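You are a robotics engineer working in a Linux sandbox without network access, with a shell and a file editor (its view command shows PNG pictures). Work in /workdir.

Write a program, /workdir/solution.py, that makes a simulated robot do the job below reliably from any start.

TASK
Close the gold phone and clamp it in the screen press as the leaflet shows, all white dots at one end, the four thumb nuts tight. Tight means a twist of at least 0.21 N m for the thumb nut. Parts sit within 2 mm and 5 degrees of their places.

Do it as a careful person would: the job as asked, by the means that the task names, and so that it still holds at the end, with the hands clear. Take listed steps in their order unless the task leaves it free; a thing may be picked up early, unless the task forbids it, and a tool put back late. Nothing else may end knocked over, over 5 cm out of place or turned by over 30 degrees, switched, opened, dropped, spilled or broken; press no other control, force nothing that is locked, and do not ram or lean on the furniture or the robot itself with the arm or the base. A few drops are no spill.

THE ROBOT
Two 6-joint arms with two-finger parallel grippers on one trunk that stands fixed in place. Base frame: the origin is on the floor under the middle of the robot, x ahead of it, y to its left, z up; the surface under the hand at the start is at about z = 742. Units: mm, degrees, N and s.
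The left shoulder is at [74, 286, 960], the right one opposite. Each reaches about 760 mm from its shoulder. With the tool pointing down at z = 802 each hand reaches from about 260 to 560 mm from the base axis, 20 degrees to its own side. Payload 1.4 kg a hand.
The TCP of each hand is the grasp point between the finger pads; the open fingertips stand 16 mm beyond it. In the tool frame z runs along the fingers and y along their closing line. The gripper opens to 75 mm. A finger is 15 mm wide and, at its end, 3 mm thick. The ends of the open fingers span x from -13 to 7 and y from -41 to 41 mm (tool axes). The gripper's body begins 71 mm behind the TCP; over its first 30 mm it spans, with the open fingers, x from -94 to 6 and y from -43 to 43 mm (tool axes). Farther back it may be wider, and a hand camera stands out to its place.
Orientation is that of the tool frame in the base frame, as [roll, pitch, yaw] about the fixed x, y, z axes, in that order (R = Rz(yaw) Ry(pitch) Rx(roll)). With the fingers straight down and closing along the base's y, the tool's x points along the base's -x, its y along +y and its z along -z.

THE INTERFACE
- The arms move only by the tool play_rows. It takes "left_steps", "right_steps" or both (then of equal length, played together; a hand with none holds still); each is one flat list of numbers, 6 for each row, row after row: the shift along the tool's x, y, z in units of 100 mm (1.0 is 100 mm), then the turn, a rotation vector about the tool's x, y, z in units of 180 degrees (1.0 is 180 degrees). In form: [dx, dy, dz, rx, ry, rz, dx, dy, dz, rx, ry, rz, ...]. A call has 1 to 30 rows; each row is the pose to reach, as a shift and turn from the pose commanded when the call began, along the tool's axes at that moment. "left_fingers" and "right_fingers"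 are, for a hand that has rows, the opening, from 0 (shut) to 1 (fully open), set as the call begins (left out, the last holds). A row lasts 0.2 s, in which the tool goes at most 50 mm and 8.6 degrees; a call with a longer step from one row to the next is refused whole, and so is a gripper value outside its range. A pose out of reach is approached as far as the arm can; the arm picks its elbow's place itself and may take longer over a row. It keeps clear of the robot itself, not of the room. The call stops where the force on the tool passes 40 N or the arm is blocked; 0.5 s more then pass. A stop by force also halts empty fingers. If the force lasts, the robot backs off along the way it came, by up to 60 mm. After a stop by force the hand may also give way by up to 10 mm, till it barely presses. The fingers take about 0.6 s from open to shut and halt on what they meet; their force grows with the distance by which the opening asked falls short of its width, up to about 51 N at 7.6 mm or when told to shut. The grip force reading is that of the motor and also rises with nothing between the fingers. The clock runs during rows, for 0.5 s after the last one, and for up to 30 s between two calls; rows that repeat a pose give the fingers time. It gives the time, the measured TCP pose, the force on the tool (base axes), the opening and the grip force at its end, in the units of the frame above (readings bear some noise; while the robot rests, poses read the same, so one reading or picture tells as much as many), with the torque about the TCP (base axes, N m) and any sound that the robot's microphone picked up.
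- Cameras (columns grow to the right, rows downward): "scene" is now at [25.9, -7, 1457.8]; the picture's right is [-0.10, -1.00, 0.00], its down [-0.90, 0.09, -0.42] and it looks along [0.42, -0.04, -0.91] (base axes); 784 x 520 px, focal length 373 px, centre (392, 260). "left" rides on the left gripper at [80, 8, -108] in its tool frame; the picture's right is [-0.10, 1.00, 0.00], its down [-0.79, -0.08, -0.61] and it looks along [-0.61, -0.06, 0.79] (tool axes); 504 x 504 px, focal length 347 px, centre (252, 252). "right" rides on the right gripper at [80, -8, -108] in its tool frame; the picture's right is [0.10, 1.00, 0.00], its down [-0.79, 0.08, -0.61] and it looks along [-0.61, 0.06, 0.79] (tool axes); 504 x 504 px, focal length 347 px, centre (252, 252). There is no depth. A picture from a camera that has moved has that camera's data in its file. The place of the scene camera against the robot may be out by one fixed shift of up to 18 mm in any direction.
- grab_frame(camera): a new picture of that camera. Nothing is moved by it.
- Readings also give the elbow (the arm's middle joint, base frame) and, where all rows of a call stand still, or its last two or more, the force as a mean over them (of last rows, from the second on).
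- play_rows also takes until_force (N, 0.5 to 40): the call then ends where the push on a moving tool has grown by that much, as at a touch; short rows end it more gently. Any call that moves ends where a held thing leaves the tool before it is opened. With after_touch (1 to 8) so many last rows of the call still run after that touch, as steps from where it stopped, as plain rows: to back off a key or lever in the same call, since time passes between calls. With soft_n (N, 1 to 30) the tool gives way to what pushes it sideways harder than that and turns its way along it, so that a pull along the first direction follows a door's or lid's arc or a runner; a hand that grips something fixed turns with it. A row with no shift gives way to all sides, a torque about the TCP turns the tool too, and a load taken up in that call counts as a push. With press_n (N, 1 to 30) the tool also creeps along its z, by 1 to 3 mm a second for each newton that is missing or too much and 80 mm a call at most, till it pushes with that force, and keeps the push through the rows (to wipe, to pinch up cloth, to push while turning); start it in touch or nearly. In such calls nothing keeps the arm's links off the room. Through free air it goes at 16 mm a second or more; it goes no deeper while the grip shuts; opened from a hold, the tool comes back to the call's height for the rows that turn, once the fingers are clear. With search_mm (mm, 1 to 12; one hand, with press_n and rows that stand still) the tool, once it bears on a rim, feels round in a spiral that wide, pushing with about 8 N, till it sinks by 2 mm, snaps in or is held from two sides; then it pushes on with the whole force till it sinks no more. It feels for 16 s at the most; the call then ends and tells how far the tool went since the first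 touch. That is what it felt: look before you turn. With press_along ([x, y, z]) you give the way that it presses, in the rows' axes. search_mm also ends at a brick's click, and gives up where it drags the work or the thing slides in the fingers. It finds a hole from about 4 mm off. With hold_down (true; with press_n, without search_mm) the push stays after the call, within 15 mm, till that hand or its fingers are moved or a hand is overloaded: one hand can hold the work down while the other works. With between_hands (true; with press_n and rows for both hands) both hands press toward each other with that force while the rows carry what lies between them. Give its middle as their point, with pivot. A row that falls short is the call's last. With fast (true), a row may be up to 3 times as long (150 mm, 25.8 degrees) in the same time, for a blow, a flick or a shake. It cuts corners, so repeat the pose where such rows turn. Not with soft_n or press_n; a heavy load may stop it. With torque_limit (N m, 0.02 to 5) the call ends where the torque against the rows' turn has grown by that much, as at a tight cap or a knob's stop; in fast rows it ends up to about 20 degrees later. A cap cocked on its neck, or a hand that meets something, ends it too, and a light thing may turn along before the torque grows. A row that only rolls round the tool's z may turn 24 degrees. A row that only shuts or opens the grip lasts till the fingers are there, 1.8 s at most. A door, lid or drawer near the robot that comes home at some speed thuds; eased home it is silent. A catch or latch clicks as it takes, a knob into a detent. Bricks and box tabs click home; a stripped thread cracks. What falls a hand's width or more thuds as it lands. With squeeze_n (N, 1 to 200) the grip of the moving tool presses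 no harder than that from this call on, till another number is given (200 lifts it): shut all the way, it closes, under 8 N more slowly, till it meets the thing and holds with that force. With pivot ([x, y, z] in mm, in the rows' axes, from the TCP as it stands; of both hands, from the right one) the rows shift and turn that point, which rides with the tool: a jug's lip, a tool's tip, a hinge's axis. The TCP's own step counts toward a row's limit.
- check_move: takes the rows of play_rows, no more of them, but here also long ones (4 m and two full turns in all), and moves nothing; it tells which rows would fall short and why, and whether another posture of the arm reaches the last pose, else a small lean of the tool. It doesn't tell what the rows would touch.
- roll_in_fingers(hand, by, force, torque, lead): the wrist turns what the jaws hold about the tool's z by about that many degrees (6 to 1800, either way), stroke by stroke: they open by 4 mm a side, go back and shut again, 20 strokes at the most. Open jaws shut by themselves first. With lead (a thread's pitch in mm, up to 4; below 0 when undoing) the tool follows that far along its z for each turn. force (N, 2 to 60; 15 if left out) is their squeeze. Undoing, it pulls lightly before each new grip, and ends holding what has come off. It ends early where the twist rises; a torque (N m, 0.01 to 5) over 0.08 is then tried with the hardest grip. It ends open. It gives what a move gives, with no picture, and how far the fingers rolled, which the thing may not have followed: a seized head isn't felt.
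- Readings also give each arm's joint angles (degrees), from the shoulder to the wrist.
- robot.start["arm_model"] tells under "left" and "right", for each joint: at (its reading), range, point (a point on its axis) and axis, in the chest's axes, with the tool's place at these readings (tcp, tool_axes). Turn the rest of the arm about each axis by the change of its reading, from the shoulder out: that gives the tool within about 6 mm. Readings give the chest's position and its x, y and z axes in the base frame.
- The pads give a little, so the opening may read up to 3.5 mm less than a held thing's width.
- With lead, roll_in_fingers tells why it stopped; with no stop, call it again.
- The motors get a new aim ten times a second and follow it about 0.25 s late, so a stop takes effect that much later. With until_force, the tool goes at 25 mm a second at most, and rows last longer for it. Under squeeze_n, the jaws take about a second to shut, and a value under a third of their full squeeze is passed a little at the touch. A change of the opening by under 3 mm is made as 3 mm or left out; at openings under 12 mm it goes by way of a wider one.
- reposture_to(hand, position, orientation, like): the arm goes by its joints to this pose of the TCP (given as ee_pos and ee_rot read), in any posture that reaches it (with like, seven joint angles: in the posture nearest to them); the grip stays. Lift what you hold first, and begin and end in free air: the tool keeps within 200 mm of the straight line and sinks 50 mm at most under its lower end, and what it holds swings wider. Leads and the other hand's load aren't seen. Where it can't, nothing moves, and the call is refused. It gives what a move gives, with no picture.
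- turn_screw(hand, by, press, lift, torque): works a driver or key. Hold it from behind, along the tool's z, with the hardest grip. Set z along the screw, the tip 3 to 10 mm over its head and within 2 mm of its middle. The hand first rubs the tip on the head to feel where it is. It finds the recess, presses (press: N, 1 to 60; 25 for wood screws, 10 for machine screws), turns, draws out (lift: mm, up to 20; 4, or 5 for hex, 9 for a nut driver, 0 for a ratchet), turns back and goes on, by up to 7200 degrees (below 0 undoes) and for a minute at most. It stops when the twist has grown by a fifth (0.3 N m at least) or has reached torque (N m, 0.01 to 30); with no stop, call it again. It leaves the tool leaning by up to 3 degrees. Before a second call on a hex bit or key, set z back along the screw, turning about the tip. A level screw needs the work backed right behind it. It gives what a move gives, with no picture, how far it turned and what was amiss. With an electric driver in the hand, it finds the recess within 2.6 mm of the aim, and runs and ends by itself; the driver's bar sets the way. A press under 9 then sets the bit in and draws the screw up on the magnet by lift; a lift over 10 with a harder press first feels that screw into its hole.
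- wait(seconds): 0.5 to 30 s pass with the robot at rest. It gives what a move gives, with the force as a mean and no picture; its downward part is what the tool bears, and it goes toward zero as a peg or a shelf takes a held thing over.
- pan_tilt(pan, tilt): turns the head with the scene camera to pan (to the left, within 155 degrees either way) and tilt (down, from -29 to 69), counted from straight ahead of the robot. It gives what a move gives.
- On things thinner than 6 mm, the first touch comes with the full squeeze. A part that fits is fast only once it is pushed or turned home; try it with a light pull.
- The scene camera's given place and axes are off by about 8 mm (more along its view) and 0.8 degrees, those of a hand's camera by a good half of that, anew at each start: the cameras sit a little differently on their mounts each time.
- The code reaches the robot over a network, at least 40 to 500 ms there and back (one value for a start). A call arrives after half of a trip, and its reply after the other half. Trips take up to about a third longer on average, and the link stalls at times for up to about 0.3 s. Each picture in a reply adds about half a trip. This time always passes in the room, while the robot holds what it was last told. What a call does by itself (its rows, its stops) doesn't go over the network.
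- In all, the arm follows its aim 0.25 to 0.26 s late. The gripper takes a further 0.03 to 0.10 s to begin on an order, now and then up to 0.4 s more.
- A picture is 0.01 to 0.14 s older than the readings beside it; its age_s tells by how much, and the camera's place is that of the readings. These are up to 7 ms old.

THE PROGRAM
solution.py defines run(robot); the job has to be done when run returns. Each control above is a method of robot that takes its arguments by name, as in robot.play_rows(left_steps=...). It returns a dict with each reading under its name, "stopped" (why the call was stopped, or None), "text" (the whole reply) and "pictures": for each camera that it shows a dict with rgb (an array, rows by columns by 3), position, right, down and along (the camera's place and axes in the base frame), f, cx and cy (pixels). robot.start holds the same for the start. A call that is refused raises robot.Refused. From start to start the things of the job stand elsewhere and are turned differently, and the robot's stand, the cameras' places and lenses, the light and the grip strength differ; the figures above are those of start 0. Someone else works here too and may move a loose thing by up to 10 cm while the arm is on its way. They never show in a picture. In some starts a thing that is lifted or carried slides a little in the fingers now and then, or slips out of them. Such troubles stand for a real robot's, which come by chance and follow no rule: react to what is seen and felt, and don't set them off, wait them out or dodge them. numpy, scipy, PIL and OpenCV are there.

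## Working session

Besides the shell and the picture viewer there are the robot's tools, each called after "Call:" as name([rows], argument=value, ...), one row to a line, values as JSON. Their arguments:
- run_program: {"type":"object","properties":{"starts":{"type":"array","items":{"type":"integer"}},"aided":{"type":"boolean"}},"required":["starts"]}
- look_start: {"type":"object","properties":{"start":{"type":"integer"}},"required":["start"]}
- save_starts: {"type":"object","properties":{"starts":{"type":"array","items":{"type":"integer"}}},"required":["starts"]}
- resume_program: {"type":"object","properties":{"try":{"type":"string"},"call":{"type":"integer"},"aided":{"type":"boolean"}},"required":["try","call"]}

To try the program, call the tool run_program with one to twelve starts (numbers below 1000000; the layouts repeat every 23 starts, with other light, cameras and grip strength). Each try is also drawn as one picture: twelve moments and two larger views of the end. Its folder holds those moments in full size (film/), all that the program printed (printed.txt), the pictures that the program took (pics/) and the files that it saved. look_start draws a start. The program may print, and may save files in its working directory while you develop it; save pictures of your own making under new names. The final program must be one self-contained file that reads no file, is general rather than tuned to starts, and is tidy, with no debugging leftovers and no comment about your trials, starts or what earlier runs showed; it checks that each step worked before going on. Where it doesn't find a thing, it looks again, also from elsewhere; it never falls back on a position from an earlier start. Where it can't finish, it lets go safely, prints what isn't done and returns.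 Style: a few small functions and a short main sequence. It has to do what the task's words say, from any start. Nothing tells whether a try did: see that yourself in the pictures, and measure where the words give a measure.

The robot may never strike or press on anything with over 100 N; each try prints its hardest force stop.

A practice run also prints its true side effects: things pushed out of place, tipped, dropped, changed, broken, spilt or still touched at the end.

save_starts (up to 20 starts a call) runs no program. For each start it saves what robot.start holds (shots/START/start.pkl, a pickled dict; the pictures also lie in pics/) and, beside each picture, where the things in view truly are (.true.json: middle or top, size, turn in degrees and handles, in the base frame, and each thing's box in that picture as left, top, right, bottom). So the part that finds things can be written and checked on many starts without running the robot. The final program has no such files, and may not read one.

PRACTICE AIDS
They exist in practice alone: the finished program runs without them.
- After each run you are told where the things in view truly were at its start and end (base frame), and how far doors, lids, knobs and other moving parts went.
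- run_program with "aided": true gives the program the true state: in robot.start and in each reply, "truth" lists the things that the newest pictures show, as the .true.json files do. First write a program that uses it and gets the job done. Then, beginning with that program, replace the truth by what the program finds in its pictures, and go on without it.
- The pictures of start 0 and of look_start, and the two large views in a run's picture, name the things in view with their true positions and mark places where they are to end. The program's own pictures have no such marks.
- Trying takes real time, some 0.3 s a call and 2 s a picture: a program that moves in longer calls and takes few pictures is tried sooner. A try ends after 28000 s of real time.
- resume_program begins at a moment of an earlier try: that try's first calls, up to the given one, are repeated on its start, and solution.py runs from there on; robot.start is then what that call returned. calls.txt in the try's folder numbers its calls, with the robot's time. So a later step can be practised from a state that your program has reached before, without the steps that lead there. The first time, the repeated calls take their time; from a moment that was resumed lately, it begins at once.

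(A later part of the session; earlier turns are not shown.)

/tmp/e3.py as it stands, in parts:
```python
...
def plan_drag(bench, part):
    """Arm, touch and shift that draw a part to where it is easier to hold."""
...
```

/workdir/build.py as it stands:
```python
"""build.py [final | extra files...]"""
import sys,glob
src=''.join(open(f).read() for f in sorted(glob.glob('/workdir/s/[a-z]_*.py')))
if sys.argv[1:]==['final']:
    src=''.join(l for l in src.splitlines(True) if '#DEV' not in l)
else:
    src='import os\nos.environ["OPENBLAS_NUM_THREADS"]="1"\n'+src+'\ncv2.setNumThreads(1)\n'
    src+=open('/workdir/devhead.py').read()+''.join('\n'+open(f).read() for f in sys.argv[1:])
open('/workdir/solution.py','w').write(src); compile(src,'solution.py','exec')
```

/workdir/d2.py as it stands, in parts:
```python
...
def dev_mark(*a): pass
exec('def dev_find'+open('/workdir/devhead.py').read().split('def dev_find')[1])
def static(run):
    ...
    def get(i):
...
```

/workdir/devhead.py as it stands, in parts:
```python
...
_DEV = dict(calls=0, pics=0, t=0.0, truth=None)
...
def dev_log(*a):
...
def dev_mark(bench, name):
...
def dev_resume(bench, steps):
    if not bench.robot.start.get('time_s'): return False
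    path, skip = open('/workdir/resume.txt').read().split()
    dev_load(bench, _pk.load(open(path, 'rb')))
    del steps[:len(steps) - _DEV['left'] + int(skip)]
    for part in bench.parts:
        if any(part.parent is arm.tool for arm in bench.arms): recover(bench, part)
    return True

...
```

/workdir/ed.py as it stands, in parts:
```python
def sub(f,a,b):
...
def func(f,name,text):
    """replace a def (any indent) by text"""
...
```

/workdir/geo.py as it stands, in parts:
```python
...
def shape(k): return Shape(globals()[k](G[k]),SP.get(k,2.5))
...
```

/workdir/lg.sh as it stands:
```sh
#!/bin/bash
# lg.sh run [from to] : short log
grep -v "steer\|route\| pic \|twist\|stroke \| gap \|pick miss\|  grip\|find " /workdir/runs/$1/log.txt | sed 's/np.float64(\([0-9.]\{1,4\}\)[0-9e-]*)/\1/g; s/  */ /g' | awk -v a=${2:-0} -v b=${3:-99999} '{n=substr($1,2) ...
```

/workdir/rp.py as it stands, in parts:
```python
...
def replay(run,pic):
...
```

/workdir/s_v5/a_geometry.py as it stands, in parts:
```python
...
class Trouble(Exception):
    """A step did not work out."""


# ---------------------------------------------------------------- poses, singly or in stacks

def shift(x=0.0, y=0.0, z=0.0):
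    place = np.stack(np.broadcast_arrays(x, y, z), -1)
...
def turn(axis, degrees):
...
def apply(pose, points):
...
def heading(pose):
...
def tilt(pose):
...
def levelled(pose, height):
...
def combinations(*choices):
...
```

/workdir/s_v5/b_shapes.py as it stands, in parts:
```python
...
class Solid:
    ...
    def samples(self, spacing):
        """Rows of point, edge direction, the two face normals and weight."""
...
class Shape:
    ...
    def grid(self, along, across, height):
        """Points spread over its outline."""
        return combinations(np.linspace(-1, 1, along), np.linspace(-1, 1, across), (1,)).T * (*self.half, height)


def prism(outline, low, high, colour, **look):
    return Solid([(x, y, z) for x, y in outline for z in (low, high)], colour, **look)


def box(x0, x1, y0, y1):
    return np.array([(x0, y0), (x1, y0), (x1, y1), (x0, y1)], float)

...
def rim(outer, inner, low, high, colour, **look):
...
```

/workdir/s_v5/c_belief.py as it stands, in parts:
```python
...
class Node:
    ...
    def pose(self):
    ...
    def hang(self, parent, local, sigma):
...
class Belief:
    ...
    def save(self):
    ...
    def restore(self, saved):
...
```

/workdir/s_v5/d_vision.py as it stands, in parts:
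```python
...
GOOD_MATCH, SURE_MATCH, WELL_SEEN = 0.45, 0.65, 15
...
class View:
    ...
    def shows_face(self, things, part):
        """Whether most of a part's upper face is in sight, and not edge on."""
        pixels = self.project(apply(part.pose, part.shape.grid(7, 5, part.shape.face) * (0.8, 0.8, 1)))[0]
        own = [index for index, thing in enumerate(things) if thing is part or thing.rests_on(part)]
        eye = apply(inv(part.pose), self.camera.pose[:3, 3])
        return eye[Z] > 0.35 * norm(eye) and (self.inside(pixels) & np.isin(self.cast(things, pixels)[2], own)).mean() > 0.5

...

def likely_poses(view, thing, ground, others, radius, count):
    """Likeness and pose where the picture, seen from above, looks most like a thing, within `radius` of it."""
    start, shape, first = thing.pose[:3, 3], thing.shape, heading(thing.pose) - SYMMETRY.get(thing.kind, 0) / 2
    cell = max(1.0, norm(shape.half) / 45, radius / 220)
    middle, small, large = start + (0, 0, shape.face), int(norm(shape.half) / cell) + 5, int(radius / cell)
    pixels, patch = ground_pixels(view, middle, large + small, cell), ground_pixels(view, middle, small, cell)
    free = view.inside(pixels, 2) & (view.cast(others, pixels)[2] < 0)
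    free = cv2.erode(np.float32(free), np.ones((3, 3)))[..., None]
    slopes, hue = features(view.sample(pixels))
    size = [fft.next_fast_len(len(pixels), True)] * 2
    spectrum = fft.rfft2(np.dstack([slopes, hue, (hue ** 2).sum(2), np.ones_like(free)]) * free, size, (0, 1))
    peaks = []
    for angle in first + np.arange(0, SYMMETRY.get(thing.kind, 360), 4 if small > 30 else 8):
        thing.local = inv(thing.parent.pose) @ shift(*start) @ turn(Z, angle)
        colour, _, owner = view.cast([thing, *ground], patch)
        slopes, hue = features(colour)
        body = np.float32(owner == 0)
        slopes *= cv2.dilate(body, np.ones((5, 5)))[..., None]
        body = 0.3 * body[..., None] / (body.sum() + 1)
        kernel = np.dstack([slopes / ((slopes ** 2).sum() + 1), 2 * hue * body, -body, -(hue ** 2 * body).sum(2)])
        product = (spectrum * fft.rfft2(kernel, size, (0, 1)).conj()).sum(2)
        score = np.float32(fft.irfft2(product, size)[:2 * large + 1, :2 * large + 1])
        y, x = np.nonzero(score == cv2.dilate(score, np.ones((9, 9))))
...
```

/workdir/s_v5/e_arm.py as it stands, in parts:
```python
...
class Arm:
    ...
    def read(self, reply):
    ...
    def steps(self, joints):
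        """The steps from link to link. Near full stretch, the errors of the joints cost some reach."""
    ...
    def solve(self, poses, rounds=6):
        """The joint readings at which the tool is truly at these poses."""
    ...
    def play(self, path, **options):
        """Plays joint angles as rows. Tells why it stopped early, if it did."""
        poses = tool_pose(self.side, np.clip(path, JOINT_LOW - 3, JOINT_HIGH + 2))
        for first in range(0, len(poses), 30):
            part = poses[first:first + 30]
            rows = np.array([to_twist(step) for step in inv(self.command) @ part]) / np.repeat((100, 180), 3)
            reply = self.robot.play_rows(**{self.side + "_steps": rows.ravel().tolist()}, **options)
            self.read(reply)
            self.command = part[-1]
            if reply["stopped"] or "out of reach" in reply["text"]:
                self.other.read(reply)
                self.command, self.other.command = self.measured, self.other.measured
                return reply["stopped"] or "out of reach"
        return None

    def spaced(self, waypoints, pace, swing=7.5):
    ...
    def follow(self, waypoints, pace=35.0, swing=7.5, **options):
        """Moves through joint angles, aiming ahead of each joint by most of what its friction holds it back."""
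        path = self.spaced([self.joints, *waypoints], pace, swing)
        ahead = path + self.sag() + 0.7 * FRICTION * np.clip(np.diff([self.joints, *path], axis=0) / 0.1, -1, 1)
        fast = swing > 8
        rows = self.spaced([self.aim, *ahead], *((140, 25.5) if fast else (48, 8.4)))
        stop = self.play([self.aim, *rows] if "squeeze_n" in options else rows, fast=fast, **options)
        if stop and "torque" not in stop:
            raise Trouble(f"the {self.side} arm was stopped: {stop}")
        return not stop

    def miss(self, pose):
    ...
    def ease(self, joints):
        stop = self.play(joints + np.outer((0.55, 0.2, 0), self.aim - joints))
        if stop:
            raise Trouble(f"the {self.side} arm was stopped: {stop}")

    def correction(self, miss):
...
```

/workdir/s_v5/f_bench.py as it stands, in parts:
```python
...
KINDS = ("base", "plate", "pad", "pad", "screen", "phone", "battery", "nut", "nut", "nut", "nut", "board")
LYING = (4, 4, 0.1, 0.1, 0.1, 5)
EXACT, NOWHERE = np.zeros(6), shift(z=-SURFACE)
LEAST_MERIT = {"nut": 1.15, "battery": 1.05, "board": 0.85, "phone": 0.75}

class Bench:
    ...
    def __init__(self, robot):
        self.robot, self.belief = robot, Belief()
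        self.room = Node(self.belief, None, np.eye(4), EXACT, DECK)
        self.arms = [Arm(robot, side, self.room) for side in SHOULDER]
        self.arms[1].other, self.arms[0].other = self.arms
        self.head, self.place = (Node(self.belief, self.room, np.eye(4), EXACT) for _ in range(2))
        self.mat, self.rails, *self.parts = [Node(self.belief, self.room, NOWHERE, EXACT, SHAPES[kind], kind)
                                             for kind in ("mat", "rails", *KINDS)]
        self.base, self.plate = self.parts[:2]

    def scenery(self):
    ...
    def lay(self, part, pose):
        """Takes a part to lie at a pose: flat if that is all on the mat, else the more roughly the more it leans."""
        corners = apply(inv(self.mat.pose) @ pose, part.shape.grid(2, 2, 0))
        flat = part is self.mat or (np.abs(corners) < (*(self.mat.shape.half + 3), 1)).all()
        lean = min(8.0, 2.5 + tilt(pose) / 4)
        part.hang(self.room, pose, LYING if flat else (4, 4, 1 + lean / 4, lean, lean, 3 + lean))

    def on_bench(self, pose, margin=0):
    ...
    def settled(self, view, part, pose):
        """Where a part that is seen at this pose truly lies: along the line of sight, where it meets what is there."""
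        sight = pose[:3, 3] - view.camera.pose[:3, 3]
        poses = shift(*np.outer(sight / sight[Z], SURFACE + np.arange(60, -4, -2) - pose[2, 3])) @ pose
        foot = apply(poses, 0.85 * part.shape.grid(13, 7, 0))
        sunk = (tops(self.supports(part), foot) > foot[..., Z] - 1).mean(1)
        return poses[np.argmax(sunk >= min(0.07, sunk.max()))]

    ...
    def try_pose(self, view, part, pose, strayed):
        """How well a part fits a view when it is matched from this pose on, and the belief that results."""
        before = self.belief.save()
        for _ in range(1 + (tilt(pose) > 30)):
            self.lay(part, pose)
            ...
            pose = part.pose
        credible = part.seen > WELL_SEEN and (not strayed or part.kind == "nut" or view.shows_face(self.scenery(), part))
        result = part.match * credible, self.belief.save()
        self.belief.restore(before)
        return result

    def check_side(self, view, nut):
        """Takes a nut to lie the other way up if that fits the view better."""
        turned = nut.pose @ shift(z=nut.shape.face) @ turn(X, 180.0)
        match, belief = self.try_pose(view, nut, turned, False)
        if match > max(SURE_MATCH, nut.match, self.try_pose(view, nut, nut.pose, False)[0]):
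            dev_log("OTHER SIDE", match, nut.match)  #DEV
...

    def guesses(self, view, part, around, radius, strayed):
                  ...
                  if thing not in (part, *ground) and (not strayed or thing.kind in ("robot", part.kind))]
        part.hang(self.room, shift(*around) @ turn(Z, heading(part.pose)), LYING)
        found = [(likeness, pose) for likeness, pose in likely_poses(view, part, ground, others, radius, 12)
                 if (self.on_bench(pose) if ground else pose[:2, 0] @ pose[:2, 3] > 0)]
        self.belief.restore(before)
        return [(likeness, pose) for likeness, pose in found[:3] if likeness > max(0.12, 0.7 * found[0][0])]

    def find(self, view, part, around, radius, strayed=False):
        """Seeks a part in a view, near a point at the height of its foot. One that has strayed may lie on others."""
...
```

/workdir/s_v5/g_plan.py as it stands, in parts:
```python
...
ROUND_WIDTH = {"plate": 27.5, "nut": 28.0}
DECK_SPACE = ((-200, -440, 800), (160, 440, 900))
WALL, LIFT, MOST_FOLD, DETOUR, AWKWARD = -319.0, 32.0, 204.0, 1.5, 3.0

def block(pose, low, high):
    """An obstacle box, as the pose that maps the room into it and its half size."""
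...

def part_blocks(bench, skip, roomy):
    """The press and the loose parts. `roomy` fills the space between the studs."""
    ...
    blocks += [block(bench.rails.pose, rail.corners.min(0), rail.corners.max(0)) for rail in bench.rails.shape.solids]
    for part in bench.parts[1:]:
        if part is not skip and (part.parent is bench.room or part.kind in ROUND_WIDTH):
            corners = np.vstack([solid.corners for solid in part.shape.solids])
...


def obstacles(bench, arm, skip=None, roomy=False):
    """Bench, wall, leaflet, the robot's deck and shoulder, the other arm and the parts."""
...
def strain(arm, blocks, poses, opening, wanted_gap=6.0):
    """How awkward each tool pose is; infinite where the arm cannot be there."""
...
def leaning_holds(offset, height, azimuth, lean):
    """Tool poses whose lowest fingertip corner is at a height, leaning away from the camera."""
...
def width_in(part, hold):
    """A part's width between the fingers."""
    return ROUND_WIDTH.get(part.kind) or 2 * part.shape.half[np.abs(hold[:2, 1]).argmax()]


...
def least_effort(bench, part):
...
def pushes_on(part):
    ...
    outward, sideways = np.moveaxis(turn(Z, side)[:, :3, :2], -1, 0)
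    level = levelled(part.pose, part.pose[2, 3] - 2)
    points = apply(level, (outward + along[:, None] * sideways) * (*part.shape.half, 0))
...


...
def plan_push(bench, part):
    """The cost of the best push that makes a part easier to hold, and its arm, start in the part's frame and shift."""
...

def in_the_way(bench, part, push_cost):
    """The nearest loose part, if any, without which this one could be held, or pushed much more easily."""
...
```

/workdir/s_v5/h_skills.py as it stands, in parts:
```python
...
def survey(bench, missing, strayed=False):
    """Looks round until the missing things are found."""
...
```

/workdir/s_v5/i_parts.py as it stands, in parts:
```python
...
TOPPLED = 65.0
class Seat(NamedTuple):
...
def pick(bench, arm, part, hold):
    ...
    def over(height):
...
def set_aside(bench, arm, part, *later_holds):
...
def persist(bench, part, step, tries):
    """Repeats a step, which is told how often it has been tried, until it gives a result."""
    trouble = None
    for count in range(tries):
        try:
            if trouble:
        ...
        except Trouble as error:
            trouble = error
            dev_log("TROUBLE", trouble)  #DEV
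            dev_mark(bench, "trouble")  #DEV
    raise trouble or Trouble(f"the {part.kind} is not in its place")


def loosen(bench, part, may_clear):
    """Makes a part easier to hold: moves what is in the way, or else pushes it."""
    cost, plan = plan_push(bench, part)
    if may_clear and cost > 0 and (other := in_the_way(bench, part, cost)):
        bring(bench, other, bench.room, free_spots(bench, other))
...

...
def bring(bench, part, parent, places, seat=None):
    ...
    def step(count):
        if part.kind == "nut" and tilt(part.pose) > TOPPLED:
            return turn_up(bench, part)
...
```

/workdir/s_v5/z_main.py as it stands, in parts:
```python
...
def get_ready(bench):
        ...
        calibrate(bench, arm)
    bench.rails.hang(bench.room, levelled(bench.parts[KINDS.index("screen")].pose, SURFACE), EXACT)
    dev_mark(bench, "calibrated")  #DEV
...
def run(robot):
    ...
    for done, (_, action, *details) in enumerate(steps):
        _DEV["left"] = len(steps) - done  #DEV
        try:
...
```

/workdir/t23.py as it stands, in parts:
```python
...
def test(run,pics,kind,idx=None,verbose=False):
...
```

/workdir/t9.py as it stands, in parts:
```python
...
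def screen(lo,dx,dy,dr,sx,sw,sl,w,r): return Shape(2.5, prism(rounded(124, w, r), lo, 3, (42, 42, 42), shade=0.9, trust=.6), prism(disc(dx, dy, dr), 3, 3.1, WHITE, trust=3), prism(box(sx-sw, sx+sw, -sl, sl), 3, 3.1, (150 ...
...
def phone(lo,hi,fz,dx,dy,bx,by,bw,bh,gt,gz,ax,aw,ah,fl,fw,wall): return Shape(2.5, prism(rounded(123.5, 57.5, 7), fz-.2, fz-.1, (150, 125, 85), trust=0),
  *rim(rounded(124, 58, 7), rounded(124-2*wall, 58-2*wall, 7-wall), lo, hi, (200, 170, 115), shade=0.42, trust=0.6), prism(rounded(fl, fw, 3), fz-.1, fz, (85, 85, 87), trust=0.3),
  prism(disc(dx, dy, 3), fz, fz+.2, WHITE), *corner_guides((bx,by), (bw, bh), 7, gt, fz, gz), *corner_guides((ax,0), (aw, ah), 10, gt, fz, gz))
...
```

```bash
cd /workdir && cat > e9.py <<'E'
from ed import *
sub('a','''    """A step did not work out."""
''','''    """A step did not work out."""


class Bump(Trouble):
    """An arm met something."""
''')
sub('b','''* (*self.half, height)
''','''* (*self.half, height)

    def foot(self, pose, along, across):
        """Points spread over the side that is down at a pose."""
        return self.grid(along, across, self.top * (tilt(pose) > 110))

    def upturned(self):
        return shift(z=self.top) @ turn(X, 180.0)
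''')
sub('d','return eye[Z] > 0.35 * norm(eye)','return abs(eye[Z]) > 0.35 * norm(eye)')
sub('d','def likely_poses(view, thing, ground, others, radius, count):','def likely_poses(view, thing, attitude, ground, others, radius, count=12):')
sub('d','@ shift(*start) @ turn(Z, angle)\n        colour','@ shift(*start) @ turn(Z, angle) @ attitude\n        colour')
sub('d','@ shift(*start) @ turn(Z, angle)\n        if len','@ shift(*start) @ turn(Z, angle) @ attitude\n        if len')
sub('e','''        stop = self.play([self.aim, *rows] if "squeeze_n" in options else rows, fast=fast, **options)
        if stop and "torque" not in stop:
            raise Trouble(f"the {self.side} arm was stopped: {stop}")
        return not stop
''','''        self.play([self.aim, *rows] if "squeeze_n" in options else rows, fast=fast, **options)
''')
sub('e','''        stop = self.play(joints + np.outer((0.55, 0.2, 0), self.aim - joints))
        if stop:
            raise Trouble(f"the {self.side} arm was stopped: {stop}")
''','''        self.play(joints + np.outer((0.55, 0.2, 0), self.aim - joints))
''')
sub('e','"""Plays joint angles as rows. Tells why it stopped early, if it did."""','"""Plays joint angles as rows."""')
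sub('e','''                return reply["stopped"] or "out of reach"
        return None
''','''                why = reply["stopped"] or "out of reach"
                raise (Bump if "force" in why or "blocked" in why else Trouble)(f"the {self.side} arm: {why}")
''')
sub('f','LEAST_MERIT = {"nut": 1.15,','LEAST_MERIT = {"mat": 1.02, "nut": 1.15,')
sub('f','apply(inv(self.mat.pose) @ pose, part.shape.grid(2, 2, 0))','apply(inv(self.mat.pose) @ pose, part.shape.foot(pose, 2, 2))')
sub('f','apply(poses, 0.85 * part.shape.grid(13, 7, 0))','apply(poses, part.shape.foot(pose, 13, 7) * (0.85, 0.85, 1))')
sub('f','''        credible = part.seen > WELL_SEEN and (not strayed or part.kind == "nut" or view.shows_face(self.scenery(), part))
        result = part.match * credible, self.belief.save()
''','''        hidden = strayed and part.kind != "nut" and not view.shows_face(self.scenery(), part)
        credible = part.seen > WELL_SEEN / (1 + (part is self.mat)) and not hidden
        result = part.match * credible, self.belief.save()
''')
sub('f','''        turned = nut.pose @ shift(z=nut.shape.face) @ turn(X, 180.0)
        match, belief = self.try_pose(view, nut, turned, False)
''','''        match, belief = self.try_pose(view, nut, nut.pose @ nut.shape.upturned(), False)
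''')
sub('f','''        part.hang(self.room, shift(*around) @ turn(Z, heading(part.pose)), LYING)
        found = [(likeness, pose) for likeness, pose in likely_poses(view, part, ground, others, radius, 12)
                 if (self.on_bench(pose) if ground else pose[:2, 0] @ pose[:2, 3] > 0)]
        self.belief.restore(before)
''','''        found, may_flip = [], strayed and part.kind in ("board", "battery")
        for attitude in (np.eye(4), part.shape.upturned())[:1 + may_flip]:
            part.hang(self.room, shift(*around) @ turn(Z, heading(part.pose)), LYING)
            found += [(likeness, pose) for likeness, pose in likely_poses(view, part, attitude, ground, others, radius)
                      if (self.on_bench(pose) if ground else pose[:2, 0] @ pose[:2, 3] > 0)]
        self.belief.restore(before)
        found.sort(key=lambda guess: -guess[0])
''')
sub('g','''    return ROUND_WIDTH.get(part.kind) or 2 * part.shape.half[np.abs(hold[:2, 1]).argmax()]
''','''    across = np.abs(hold[:3, Y]).argmax()
    return part.shape.top if across == Z else ROUND_WIDTH.get(part.kind) or 2 * part.shape.half[across]


def turns_of(part, pose):
    """Holds on a toppled part, its pose over a spot once the hand has swung, and how little each one helps."""
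    nut = part.kind == "nut"
    swings = [(8, 8), (40, 40), *([(48, -32), (-32, 48)] if nut else [(48, -60)])]
    azimuth, before, after = np.array([(azimuth, *swing) for azimuth in range(0, 360, 10) for swing in swings], float).T
    points, middle = part.shape.samples[:, :3], pose @ shift(z=0.6 * part.shape.top)
    tips = max(apply(pose, points)[:, Z].min(), middle[Z, 3] - part.shape.top / 2)
    holds = inv(pose) @ levelled(middle, tips) @ leaning_holds(0.0, 0.0, azimuth, before)
    ends = leaning_holds(0.0, 0.0, 0.0, after) @ inv(holds)
    ends = shift(z=np.where(after < -40, TIPPING_HEIGHT, -apply(ends, points)[..., Z].min(1))) @ ends
    closing = np.abs(holds[:, :3, Y])
    squareness = np.maximum(closing.max(1), nut * norm(closing[:, :2], axis=1))
    return holds, ends, 600 * (1 - squareness) - 30 * ends[:, Z, Z] + [width_in(part, hold) / 8 for hold in holds]
''')
sub('g','WALL, LIFT, MOST_FOLD, DETOUR, AWKWARD = -319.0, 32.0, 204.0, 1.5, 3.0','WALL, LIFT, TIPPING_HEIGHT, MOST_FOLD, DETOUR, AWKWARD = -319.0, 32.0, 52.0, 204.0, 1.5, 3.0')
sub('g','''def part_blocks(bench, skip, roomy):''','''def in_phone(bench, part):
    return part.kind in ("board", "battery") and (np.abs(apply(inv(bench.phone.pose), part.pose[:3, 3])) < (60, 27, 6)).all()


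def part_blocks(bench, skip, roomy):''')
sub('g','''    for part in bench.parts[1:]:
        if part is not skip and (''','''    if skip and in_phone(bench, skip):
        blocks += [block(bench.phone.pose @ turn(Z, angle), low, (80, 45, 6))
                   for angle in (0.0, 180.0) for low in ((63.7, -45, 0), (-80, 30.7, 0))]
    for part in bench.parts[1:]:
        if part is not skip and (''')
sub('f','''        self.base, self.plate = self.parts[:2]
''','''        self.base, self.screen, self.phone = (self.parts[KINDS.index(kind)] for kind in ("base", "screen", "phone"))
''')
sub('z','bench.parts[KINDS.index("screen")].pose','bench.screen.pose')
sub('g','level = levelled(part.pose, part.pose[2, 3] - 2)','level = levelled(part.pose, apply(part.pose, part.shape.foot(part.pose, 2, 2))[:, Z].mean() - 2)')
sub('g','''def in_the_way(''','''def plan_drag(bench, part):
    """Arm, start and shift with which the fingertips on top of a part draw it away from the phone's rim."""
    starts = leaning_holds(0.0, part.shape.top - 1.5, *combinations(range(0, 360, 30), (0, 16, 32)))
    cost = np.array([strain(arm, obstacles(bench, arm, part), part.pose @ starts, 0) for arm in bench.arms])
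    arm, start = np.unravel_index(cost.argmin(), cost.shape)
    x, y, _ = np.clip(apply(inv(bench.phone.pose), part.pose[:3, 3]), -15, 15)
    return bench.arms[arm], starts[start], bench.phone.pose[:3, :2] @ (-x, -y)


def in_the_way(''')
func('i','turn_up','''
def turn_up(bench, part):
    """Turns a toppled part towards upright, or brings it to where that can be done. A flat one is left to tip over."""
    holds, ends, poor = turns_of(part, part.pose)
    opening = 2 * part.shape.half[Y] + 12
    cost = np.array([strain(arm, obstacles(bench, arm, part), part.pose @ holds, opening) + poor for arm in bench.arms])
    if cost.min() > 55:
        return loosen(bench, part, may_clear=False)
    side, best = np.unravel_index(cost.argmin(), cost.shape)
    arm, end = bench.arms[side], ends[best]
    dev_log("turn up", arm.side, tilt(part.pose), 180 - tilt(part.pose @ holds[best]), tilt(end), cost.min() - poor[best], poor[best])  #DEV
    pick(bench, arm, part, holds[best])
    arm.hold = end @ holds[best]
    holds, _, poor = turns_of(part, end)
    set_aside(bench, arm, part, end @ holds[poor.argmin()] if tilt(end) > 78 else arm.hold)
    if part.kind != "nut":
        survey(bench, [part], strayed=True)
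    dev_mark(bench, "turned")  #DEV
''')
sub('i','''    cost, plan = plan_push(bench, part)
''','''    cost, plan = (0, plan_drag(bench, part)) if in_phone(bench, part) else plan_push(bench, part)
''')
sub('i','if part.kind == "nut" and tilt(part.pose) > TOPPLED:','if tilt(part.pose) > TOPPLED:')
sub('i','''    trouble = None
    for count in range(tries):
''','''    trouble, bumps = None, 0
    for count in range(tries):
''')
sub('i','''            trouble = error
            dev_log("TROUBLE", trouble)  #DEV
            dev_mark(bench, "trouble")  #DEV
''','''            trouble, bumps = error, bumps + isinstance(error, Bump)
            dev_log("TROUBLE", trouble)  #DEV
            dev_mark(bench, "trouble")  #DEV
            if bumps > 2:
                break
''')
E
python3 e9.py && grep -n "\.plate\b" s/*.py; cat > t31.py <<'E'
from t23 import *
test('032_start47',(32,33,34,35,37),'board',verbose=True)
E
python3 t31.py 2>&1 | tail -40; grep -h "not found board" runs/031_start24/log.txt runs/031_start37/log.txt | head -0; for r in 031_start24 031_start37; do grep -B1 "not found board" runs/$r/log.txt | grep " pic " | head -3 | cut -c1-30; done
```

```text
032_start47 32 head   find board [378.02  91.39 746.14] 55.48 178.80 1.00 42.01 0.83661234
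  find board [378.03  91.39 746.11] 55.48 178.81 1.00 42.01 0.83661234
  find board [378.01  91.39 746.16] -124.53 178.79 1.00 42.02 0.8291741
  find board [378.02  91.39 746.13] -124.54 178.80 1.00 42.01 0.8291741
  find board [378.03  91.4  746.11] 55.27 178.90 1.00 42.08 0.75892967
  find board [378.04  91.4  746.08] 55.26 178.90 1.00 42.08 0.75892967
found board [378.03  91.39 746.11] 55.48 178.81 1.00 1.83 7
      true [(379.0, 91.0, 744.0, -125.0, 180)] 2s
032_start47 33 head   find board [377.94  91.34 746.26] -124.80 177.93 0.99 41.59 0.8301478
  find board [377.95  91.34 746.23] -124.80 177.94 0.99 41.59 0.8301478
  find board [377.95  91.34 746.24] 55.24 177.91 0.99 41.60 0.82709515
  find board [377.96  91.34 746.21] 55.24 177.91 0.99 41.58 0.82709515
  find board [378.16  91.37 745.82] 55.15 178.11 0.99 41.38 0.760591
  find board [378.17  91.37 745.78] 55.15 178.11 0.99 41.38 0.760591
found board [377.94  91.34 746.26] -124.80 177.93 0.99 1.82 7
      true [(379.0, 91.0, 744.0, -125.0, 180)] 2s
032_start47 34 head   find board [377.99  91.56 746.18] 55.29 178.79 1.00 43.82 0.8336277
  find board [378.01  91.56 746.15] 55.28 178.80 1.00 43.82 0.8336277
  find board [377.99  91.56 746.19] -124.74 178.79 1.00 43.82 0.82755125
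  find board [378.    91.56 746.16] -124.74 178.79 1.00 43.82 0.82755125
  find board [378.    91.57 746.13] 55.08 178.95 1.00 43.87 0.7572539
  find board [378.02  91.58 746.1 ] 55.08 178.96 1.00 43.87 0.7572539
found board [377.99  91.56 746.18] 55.29 178.79 1.00 1.83 7
      true [(379.0, 91.0, 744.0, -125.0, 180)] 2s
032_start47 35 hand   find board [378.74  90.38 743.88] -125.16 179.37 0.98 71.42 0.8650005
  find board [378.73  90.38 743.89] -125.16 179.37 0.98 71.42 0.8650005
  find board [378.72  90.48 744.01] 54.77 179.15 0.98 64.58 0.8549709
  find board [378.72  90.48 744.01] 54.77 179.15 0.98 64.58 0.8549709
  find board [378.72  90.42 743.96] 54.84 179.35 0.98 71.42 0.7787739
  find board [378.71  90.44 743.99] 54.83 179.31 0.98 72.40 0.7787739
found board [378.73  90.38 743.89] -125.16 179.37 0.98 1.85 7
      true [(379.0, 91.0, 744.0, -125.0, 180)] 2s
032_start47 37 hand   find board [379.07  90.71 744.55] -125.11 179.28 0.93 85.07 0.8643346
  find board [379.07  90.71 744.54] -125.11 179.26 0.93 85.06 0.8643346
  find board [379.07  90.71 744.55] 54.89 179.27 0.93 85.06 0.8548524
  find board [379.07  90.72 744.56] 54.89 179.27 0.93 85.06 0.8548524
  find board [379.06  90.72 744.56] 54.89 179.28 0.93 85.06 0.7695119
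  find board [379.07  90.71 744.56] 54.89 179.28 0.93 85.06 0.7695119
found board [379.07  90.71 744.55] -125.11 179.28 0.93 1.79 7
      true [(379.0, 91.0, 744.0, -125.0, 180)] 2s
[128 239s]   pic 33 mat:0.99/1
[131 243s]   pic 34 mat:0.99/1
[134 248s]   pic 35 mat:0.91/2
[162 300s]   pic 39 mat:1.00/1
[165 304s]   pic 40 mat:1.00/1
[168 310s]   pic 41 mat:0.97/1
```

```bash
cd /workdir && cat > t31.py <<'E'
from rp import *
import d2
rec=[]
def df(bench,part,belief,match,lk):
    s=belief[1][bench.belief.nodes.index(part)]; p=s['local']@s['error']; rec.append((match+lk,lk,tilt(p)>90))
d2.dev_find=df; d2.dev_log=lambda *a:0
runs=[os.path.basename(d) for d in sorted(glob.glob('runs/03[12]_start*'))]
for run in runs[int(sys.argv[1])::2]:
    out=[]
    for kind in ('board','battery'):
        b,v,T=replay(run,1); p=b.parts[KINDS.index(kind)]; rec.clear(); P=p.pose
        b.find(v,p,apply(b.mat.pose,(0,0,0)),370,True)
        out.append('%s up %.2f(%.2f) flip %.2f(%.2f) moved %.0f'%(kind,*max([r[:2] for r in rec if not r[2]],default=(0,0)),*max([r[:2] for r in rec if r[2]],default=(0,0)),norm(p.pose[:3,3]-P[:3,3])))
    print(run,' | '.join(out),flush=True)
E
(python3 t31.py 0 > o0.txt 2>&1 &) ; python3 t31.py 1 2>&1 | tail -12; sleep 5; tail -12 o0.txt
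```

```text
031_start25 board up 1.22(0.45) flip 0.00(0.00) moved 0 | battery up 1.82(0.87) flip 1.71(0.79) moved 0
031_start28 board up 1.14(0.33) flip 0.96(0.25) moved 0 | battery up 1.84(0.86) flip 1.63(0.74) moved 0
031_start30 board up 1.34(0.52) flip 0.00(0.00) moved 0 | battery up 1.74(0.78) flip 1.55(0.67) moved 0
031_start36 board up 1.54(0.64) flip 0.00(0.00) moved 0 | battery up 1.95(0.95) flip 1.77(0.84) moved 0
031_start43 board up 1.41(0.58) flip 0.00(0.00) moved 0 | battery up 1.73(0.78) flip 1.48(0.59) moved 0
032_start45 board up 1.22(0.46) flip 0.00(0.00) moved 0 | battery up 1.81(0.86) flip 1.67(0.76) moved 0
032_start47 board up 1.38(0.53) flip 0.00(0.00) moved 0 | battery up 1.85(0.88) flip 1.64(0.76) moved 0
032_start49 board up 1.47(0.67) flip 0.00(0.00) moved 0 | battery up 1.88(0.90) flip 1.63(0.77) moved 0
032_start51 board up 1.22(0.37) flip 0.00(0.00) moved 0 | battery up 1.86(0.87) flip 1.63(0.73) moved 0
032_start53 board up 1.22(0.47) flip 0.00(0.00) moved 0 | battery up 1.69(0.76) flip 1.49(0.65) moved 0
032_start55 board up 1.46(0.59) flip 0.00(0.00) moved 0 | battery up 1.90(0.91) flip 1.69(0.79) moved 0
031_start24 board up 1.31(0.48) flip 0.00(0.00) moved 0 | battery up 1.84(0.88) flip 1.66(0.77) moved 0
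031_start27 board up 1.58(0.70) flip 0.00(0.00) moved 0 | battery up 1.86(0.89) flip 1.61(0.77) moved 0
031_start29 board up 0.00(0.00) flip 1.01(0.31) moved 489 | battery up 1.87(0.89) flip 1.70(0.78) moved 0
031_start34 board up 1.28(0.48) flip 0.00(0.00) moved 0 | battery up 1.87(0.89) flip 1.68(0.77) moved 0
031_start37 board up 1.14(0.28) flip 1.01(0.20) moved 0 | battery up 1.89(0.91) flip 1.72(0.79) moved 0
032_start44 board up 1.22(0.44) flip 0.00(0.00) moved 0 | battery up 1.92(0.94) flip 1.77(0.84) moved 0
032_start46 board up 0.00(0.00) flip 0.93(0.14) moved 0 | battery up 1.83(0.87) flip 1.61(0.74) moved 0
032_start48 board up 1.18(0.48) flip 0.00(0.00) moved 0 | battery up 1.74(0.82) flip 1.58(0.71) moved 0
032_start50 board up 1.44(0.59) flip 0.00(0.00) moved 0 | battery up 1.81(0.86) flip 1.57(0.74) moved 0
032_start52 board up 1.17(0.33) flip 1.01(0.28) moved 0 | battery up 1.89(0.91) flip 1.68(0.79) moved 0
032_start54 board up 1.41(0.52) flip 0.00(0.00) moved 0 | battery up 1.88(0.90) flip 1.67(0.75) moved 0
```

```bash
cd /workdir && python3 - <<'E'
from ed import *
sub('f','''        for attitude in (np.eye(4), part.shape.upturned())[:1 + may_flip]:
''','''        for attitude, least in ((np.eye(4), 0.12), (part.shape.upturned(), 0.45))[:1 + may_flip]:
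''')
sub('f','''                      if (self.on_bench(pose) if ground else pose[:2, 0] @ pose[:2, 3] > 0)]''','''                      if likeness > least and (self.on_bench(pose) if ground else pose[:2, 0] @ pose[:2, 3] > 0)]''')
sub('f','likeness > max(0.12, 0.7 * found[0][0])]','likeness > 0.7 * found[0][0]]')
sub('/workdir/devhead.py',"path, skip = open('/workdir/resume.txt').read().split()","path, skip, count = eval(open('/workdir/resume.txt').read())[int(__import__('re').search(r'start(\\d+)', _os.getcwd()).group(1))]; path = '/workdir/runs/%s/mark_%s.pkl' % tuple(path.split(':'))")
sub('/workdir/devhead.py',"""    for part in bench.parts:
        if any(part.parent is arm.tool""","""    _DEV['cut'] = max(0, len(steps) - count); del steps[count:]
    for part in bench.parts:
        if any(part.parent is arm.tool""")
sub('z','_DEV["left"] = len(steps) - done  #DEV','_DEV["left"] = len(steps) - done + _DEV.get("cut", 0)  #DEV')
E
echo "{47:('032_start47:115',0,1),51:('032_start51:504',0,1),52:('032_start52:197',0,1)}" > resume.txt; ls runs | grep 030; python3 build.py && cat > t32.py <<'E'
from rp import *
import d2
def fake_pick(b,arm,part,hold): print('pick',arm.side,width_in(part,hold),arm.solve(part.pose@hold).round()); arm.opening=width_in(part,hold)
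def fake_lay(b,arm,part,spot): print('lay',spot[:3,3],arm.solve(spot@arm.hold).round(),tilt(arm.hold),arm.hold[:3,3])
d2.pick,d2.lay_down,d2.survey=fake_pick,fake_lay,lambda *a,**k:0
for run,pic,kind in (('032_start47',32,'board'),('032_start51',105,'nut'),('032_start51',111,'nut')):
    b,v,T=replay(run,pic); p=max([p for p in b.parts if p.kind==kind],key=lambda p:tilt(p.pose))
    if kind=='board': d2.dev_find=lambda *a:0; b.find(v,p,b.mat.pose[:3,3],370,True)
    t=time.time(); turn_up(b,p); print(time.time()-t)
b,v,T=replay('032_start52',46); p=b.parts[-1]; print(in_phone(b,p),(inv(b.phone.pose)@p.pose)[:3,3],least_effort(b,p),plan_drag(b,p)[2])
E
grep " pic " runs/032_start52/log.txt | grep "^.204" | cut -c1-100; python3 t32.py 2>&1 | tail -20
```

```text
030_start6
[204 392s]   pic 47 mat:0.99/19 base:0.97/138 plate:1.00/97 pad:0.98/27 pad:1.00/27 scree:0.90/35 ph
[204 392s]   pic 47 mat:0.99/19 base:0.97/138 plate:1.00/97 pad:0.98/27 pad:1.00/27 scree:0.90/35 ph
found board [378.03  91.39 746.11] 55.48 178.81 1.00 1.83 7
turn up left 178.81 48.00 71.22 0.00 -5.87
pick left 29.7 [-33.  28. 135. -31.   1.   1.]
lay [375.47 128.44 741.92] [-55.  63.  70.  84. -52.  47.] 120.00000000000001 [13.86 -0.   64.33]
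0.3288896083831787
turn up right 86.40 40.00 86.40 0.09 2.63
pick right 28.0 [ 34.  67.  43.  31. -10. -12.]
lay [353.92  -1.92 741.83] [ 34.  43.  85.  48. -40. -84.] 140.0 [-10.28   0.    23.18]
0.27529215812683105
turn up left 86.00 40.00 86.00 0.00 1.26
pick left 15.1 [-25.  51.  76.  13.  -0.  -1.]
lay [326.12  26.47 741.79] [-42.  25. 126.  -9.  12.  14.] 140.0 [-10.28   0.    23.21]
0.27193760871887207
False [-174.32  -29.2   -21.57] 0.008931890287533032 [-4.28 20.78  0.01]
```

Call:
resume_program(try="032_start47", call=115, aided=true)

```text
start 47: the program ran to its end; ended at 332 s after 66 calls; force stops 0; side effects: none; picture: runs/033_start47/film.png
truly, at the start (base frame, mm): screen press base middle [533.0, 276.0, 770.0], turned -10.0 degrees; pressing pad middle [270.0, 258.0, 744.0], turned -46.0 degrees; open gold phone middle [654.0, 180.0, 745.0], turned 45.0 degrees; small logic board middle [415.0, 37.0, 744.0], turned -52.0 degrees; narrow silver battery middle [476.0, 98.0, 744.0], turned 18.0 degrees; small phone screen middle [718.0, 117.0, 751.0], turned 45.0 degrees; pressing pad middle [388.0, 175.0, 744.0], turned -51.0 degrees; press plate middle [403.0, 410.0, 756.0], turned 45.0 degrees; thumb nut middle [527.0, 46.0, 749.0], turned 100.0 degrees; thumb nut middle [634.0, 54.0, 749.0], turned -8.0 degrees; thumb nut middle [574.0, -47.0, 749.0], turned -21.0 degrees; thumb nut middle [283.0, 338.0, 749.0], turned -47.0 degrees; shield can middle [194.0, 392.0, 744.0], turned -45.0 degrees; tablet main board middle [223.0, 470.0, 751.0], turned -45.0 degrees; tablet battery middle [325.0, 516.0, 745.0], turned -45.0 degrees; press leaflet middle [687.0, 456.0, 873.0], turned -43.0 degrees
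truly, at the end (base frame, mm): screen press base middle [533.0, 276.0, 770.0], turned -10.0 degrees; pressing pad middle [270.0, 258.0, 744.0], turned -46.0 degrees; open gold phone middle [533.0, 276.0, 766.0], turned -10.0 degrees; small logic board middle [494.0, 280.0, 766.0], turned -10.0 degrees; narrow silver battery middle [476.0, 98.0, 744.0], turned 18.0 degrees; small phone screen middle [718.0, 117.0, 751.0], turned 45.0 degrees; pressing pad middle [533.0, 276.0, 760.0], turned -10.0 degrees; press plate middle [403.0, 410.0, 756.0], turned 45.0 degrees; thumb nut middle [527.0, 46.0, 749.0], turned 100.0 degrees; thumb nut middle [634.0, 54.0, 749.0], turned -8.0 degrees; thumb nut middle [574.0, -47.0, 749.0], turned -21.0 degrees; thumb nut middle [283.0, 338.0, 749.0], turned -47.0 degrees; shield can middle [194.0, 392.0, 744.0], turned -45.0 degrees; tablet main board middle [223.0, 470.0, 751.0], turned -45.0 degrees; tablet battery middle [325.0, 516.0, 745.0], turned -45.0 degrees; tablet battery middle [269.0, 573.0, 745.0], turned -45.0 degrees
```

Call:
resume_program(try="032_start52", call=197, aided=true)

```text
start 52: the program ran to its end; ended at 506 s after 74 calls; force stops 0; side effects: none; picture: runs/034_start52/film.png
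truly, at the start (base frame, mm): screen press base middle [450.0, 239.0, 770.0], turned 56.0 degrees; pressing pad middle [230.0, 230.0, 744.0], turned -45.0 degrees; open gold phone middle [617.0, 145.0, 745.0], turned 39.0 degrees; small logic board middle [691.0, 13.0, 743.0], turned -119.0 degrees; narrow silver battery middle [518.0, 101.0, 744.0], turned -52.0 degrees; small phone screen middle [674.0, 86.0, 751.0], turned 43.0 degrees; pressing pad middle [339.0, 120.0, 744.0], turned -45.0 degrees; press plate middle [368.0, 375.0, 756.0], turned 45.0 degrees; thumb nut middle [450.0, 74.0, 749.0], turned 98.0 degrees; thumb nut middle [537.0, 5.0, 749.0], turned 69.0 degrees; thumb nut middle [504.0, -41.0, 749.0], turned -158.0 degrees; thumb nut middle [258.0, 299.0, 749.0], turned -87.0 degrees; tablet main board middle [187.0, 435.0, 751.0], turned -45.0 degrees; tablet battery middle [290.0, 481.0, 745.0], turned -45.0 degrees; tablet battery middle [233.0, 537.0, 745.0], turned -45.0 degrees; press leaflet middle [687.0, 376.0, 873.0], turned -44.0 degrees
truly, at the end (base frame, mm): screen press base middle [450.0, 239.0, 770.0], turned 56.0 degrees; pressing pad middle [230.0, 230.0, 744.0], turned -45.0 degrees; open gold phone middle [449.0, 240.0, 766.0], turned 56.0 degrees; small logic board middle [430.0, 206.0, 766.0], turned 56.0 degrees; narrow silver battery middle [518.0, 101.0, 744.0], turned -52.0 degrees; small phone screen middle [674.0, 86.0, 751.0], turned 43.0 degrees; pressing pad middle [450.0, 239.0, 760.0], turned 56.0 degrees; press plate middle [368.0, 375.0, 756.0], turned 45.0 degrees; thumb nut middle [450.0, 74.0, 749.0], turned 98.0 degrees; thumb nut middle [537.0, 5.0, 749.0], turned 69.0 degrees; thumb nut middle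 [504.0, -41.0, 749.0], turned -158.0 degrees; thumb nut middle [258.0, 299.0, 749.0], turned -87.0 degrees; tablet main board middle [187.0, 435.0, 751.0], turned -45.0 degrees; tablet battery middle [290.0, 481.0, 745.0], turned -45.0 degrees; tablet battery middle [233.0, 537.0, 745.0], turned -45.0 degrees; open tablet middle [92.0, 643.0, 755.0], turned -45.0 degrees
```

Call:
resume_program(try="032_start51", call=504, aided=true)

```text
start 51: the program ran to its end; ended at 1106 s after 158 calls; force stops 0; side effects: none; picture: runs/035_start51/film.png
truly, at the start (base frame, mm): screen press base middle [494.0, 186.0, 770.0], turned 136.0 degrees; pressing pad middle [247.0, 148.0, 744.0], turned -42.0 degrees; open gold phone middle [621.0, 77.0, 745.0], turned 38.0 degrees; small logic board middle [697.0, -43.0, 744.0], turned -95.0 degrees; narrow silver battery middle [398.0, -40.0, 744.0], turned 44.0 degrees; small phone screen middle [682.0, 11.0, 751.0], turned 45.0 degrees; pressing pad middle [389.0, 75.0, 744.0], turned -68.0 degrees; press plate middle [368.0, 304.0, 756.0], turned 45.0 degrees; thumb nut middle [484.0, -24.0, 749.0], turned 63.0 degrees; thumb nut middle [575.0, -59.0, 749.0], turned 115.0 degrees; thumb nut middle [451.0, -71.0, 749.0], turned 94.0 degrees; thumb nut middle [271.0, 231.0, 749.0], turned -165.0 degrees; tablet battery middle [290.0, 410.0, 745.0], turned -45.0 degrees; tablet main board middle [187.0, 364.0, 751.0], turned -45.0 degrees; tablet battery middle [233.0, 467.0, 745.0], turned -45.0 degrees; press leaflet middle [691.0, 331.0, 873.0], turned -44.0 degrees
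truly, at the end (base frame, mm): screen press base middle [494.0, 186.0, 770.0], turned 136.0 degrees; pressing pad middle [495.0, 186.0, 760.0], turned -44.0 degrees; press plate middle [495.0, 186.0, 791.0], turned 136.0 degrees; thumb nut middle [411.0, 204.0, 790.0], turned 95.0 degrees; thumb nut middle [577.0, 169.0, 790.0], turned 147.0 degrees; thumb nut middle [451.0, -71.0, 749.0], turned 94.0 degrees; thumb nut middle [271.0, 231.0, 749.0], turned -165.0 degrees; tablet main board middle [187.0, 364.0, 751.0], turned -45.0 degrees; tablet battery middle [233.0, 467.0, 745.0], turned -45.0 degrees; tablet battery middle [290.0, 410.0, 745.0], turned -45.0 degrees; open tablet middle [92.0, 573.0, 755.0], turned -45.0 degrees; tablet leaflet middle [254.0, 734.0, 873.0], turned -45.0 degrees
```

```bash
cd /workdir && for r in "033_start47 board" "034_start52 board phone" "035_start51 nut"; do set -- $r; echo == $1; W=130 ./lg.sh $1 | grep -v "vantage\|MARK\|second look\|swinging" | head -24; python3 trk.py $1 0 9999 $2 $3 | cut -c1-1100; done
```

```text
== 033_start47
[122 224s] found board [377.93 91.39 746.15] 55.42 178.36 0.99 1.83 7
[122 224s] turn up left 178.36 48.00 71.06 0.00 -5.86
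[132 242s] held [-1.33 0.15 0.31 0.05 0.67 -0.05] 0.30
[144 267s] found board [366.81 113.25 742.1 ] 151.93 0.57 0.92 1.62 5
[144 267s] plan board left direct off -0 az -90 lean 0 0.01 0.03 0.04 [-39. 37. 96. 47. -1. 80.] [ 2. 48. 69. 63. -1. -75.]
[154 286s] held [ 0.23 0.15 1. 0.34 -0.4 0.01] 0.89
[171 315s] misfit board [-0.23 0.18 0.11 0.73 0.24 0.01] 0.73
[174 319s] misfit board [-0.45 0.08 0.23 0.04 0.26 0.01] 0.91
0:boa -123,-207,2 y-115 t180 | 133:boa -122,-207,35 y-115 t180 | 134:boa -130,-169,90 y162 t73 | 136:boa -131,-167,64 y161 t72 | 137:boa -131,-168,60 y161 t72 | 139:boa -137,-188,2 y161 t0 | 153:boa -137,-188,2 y161 t0 | 155:boa -137,-188,32 y161 t0 | 156:boa -45,-4,77 y-1 t2 | 157:boa -40,-3,60 y-1 t2 | 159:boa -39,-4,33 y-1 t2 | 160:boa -40,-4,30 y-1 t2 | 162:boa -41,-3,28 y-1 t2 | 163:boa -38,-3,27 y0 t2 | 170:boa -39,-3,25 y0 t2
== 034_start52
[237 451s] plan board left direct off -2 az 180 lean 8 1.96 0.83 2.88 [-12. 39. 84. 59. -10. -70.] [-12. 38. 86. 54. -9. -68.]
[251 475s] held [-0.5 -0.23 -0.1 -0.58 0.48 -0.07] 0.80
[261 489s] misfit board [ 0.08 -0.31 0.27 0.34 -0.15 0.28] 0.82
[264 493s] misfit board [ 0.05 0.25 0.2 0.2 -0.13 0.08] 0.94
0:pho 0,0,24 y0 t0 | 0:boa -41,6,26 y4 t4 | 213:pho 0,0,24 y1 t0 | 213:boa -40,6,25 y4 t4 | 217:boa -37,4,25 y3 t4 | 218:boa -38,5,26 y3 t4 | 231:boa -37,4,26 y3 t4 | 232:boa -38,3,26 y3 t4 | 250:boa -38,7,26 y3 t4 | 252:pho 0,1,24 y0 t0 | 252:boa -39,8,55 y3 t5 | 253:boa -38,-1,55 y1 t2 | 255:boa -38,-3,30 y1 t1 | 257:boa -38,-3,28 y1 t1 | 258:boa -38,-3,26 y1 t1 | 260:boa -38,-3,25 y1 t1 | 262:boa -39,-2,24 y0 t0
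== 035_start51
[511 838s] found nut [561.89 61.22 753.51] -39.98 86.27 0.96 1.39 27
[511 838s] turn up right 86.27 40.00 86.27 0.30 2.64
[514 844s] OTHER SIDE 0.89 0.79
[514 844s] TROUBLE the nut is not where it was
[517 848s] turn up right 90.02 48.00 10.02 0.11 -26.04
[529 864s] held [ 1.76 -0.18 1.46 -0.32 -0.15 0.24] 0.73
[537 879s] plan nut left direct off 2 az -60 lean 16 0.01 0.22 0.30 [-46. 26. 112. 24. -0. -0.] [-15. 60. 38. 64. 0. 2.]
[541 887s] OTHER SIDE 0.94 0.91
[541 887s] TROUBLE the nut is not where it was
[544 892s] turn up right 179.99 48.00 100.00 0.00 8.71
[554 909s] held [-1.78 -0.05 0.73 0.24 -0.41 -0.2 ] 0.56
[563 927s] turn up left 99.86 48.00 19.93 0.03 -24.45
[576 947s] held [-0.31 0.03 0.73 -0.21 -0.15 0.07] 0.78
[584 961s] plan nut left direct off 0 az 90 lean 16 0.01 0.22 0.32 [-37. 8. 139. 18. 11. 43.] [-15. 60. 38. 64. -0. 2.]
[595 975s] held [ 0.6 0.02 1.1 -0.42 0.29 0.09] 0.97
[606 990s] misfit nut [-0.49 -0.82 -0.19 -0.42 -0.07 -0.05] 0.85
[609 993s] misfit nut [-0.68 -1. 0.08 -0.68 -0. -0.06] 0.93
[609 993s] strokes 0.08 left 19 24.00
[657 1097s] behind 0.19 0.85
0:nut 72,45,48 y-41 t0 | 0:nut -144,29,13 y-3 t90 | 0:nut -148,215,7 y-42 t0 | 0:nut 192,123,7 y59 t0 | 505:nut -144,29,13 y-3 t90 | 528:nut -143,29,13 y-3 t90 | 530:nut -143,31,36 y-1 t91 | 531:nut 51,220,43 y-9 t169 | 533:nut 53,223,16 y-9 t169 | 534:nut 54,223,13 y-9 t169 | 536:nut 52,223,7 y-9 t180 | 553:nut 51,222,8 y-13 t180 | 555:nut 51,224,36 y-13 t179 | 556:nut 5,245,140 y-110 t101 | 557:nut -2,226,46 y-110 t101 | 559:nut -2,225,19 y-110 t101 | 560:nut -2,224,15 y-110 t100 | 562:nut -5,225,13 y-106 t90 | 575:nut -5,224,13 y-104 t90 | 577:nut -1,224,41 y-103 t89 | 578:nut 174,191,40 y-56 t20 | 580:nut 176,191,13 y-56 t20 | 581:nut 174,191,10 y-56 t20 | 583:nut 171,190,7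 y-54 t0 | 594:nut 170,189,8 y-56 t0 | 596:nut 173,189,40 y-56 t0 | 597:nut -73,-40,96 y7 t1 | 599:nut -71,-43,66 y8 t1 | 601:nut -72,-45,65 y8 t1 | 602:nut -72,-45,63 y8 t0 | 603:nut -72,-45,59 y8 t0 | 605:nut -72,-45,56 y8 t0 | 620:nut -72,-45,55 y-127 t0 | 623:nut -72,-45,55 y97 t0 | 629:nut -72,-45,55 y-38 t0 | 631:nut -72,-45,54 y-174 t0 | 633:nut -72,-45,54 y50 t0 | 636:nut -72,-45,53 y-86 t0 | 638:nut -7
```

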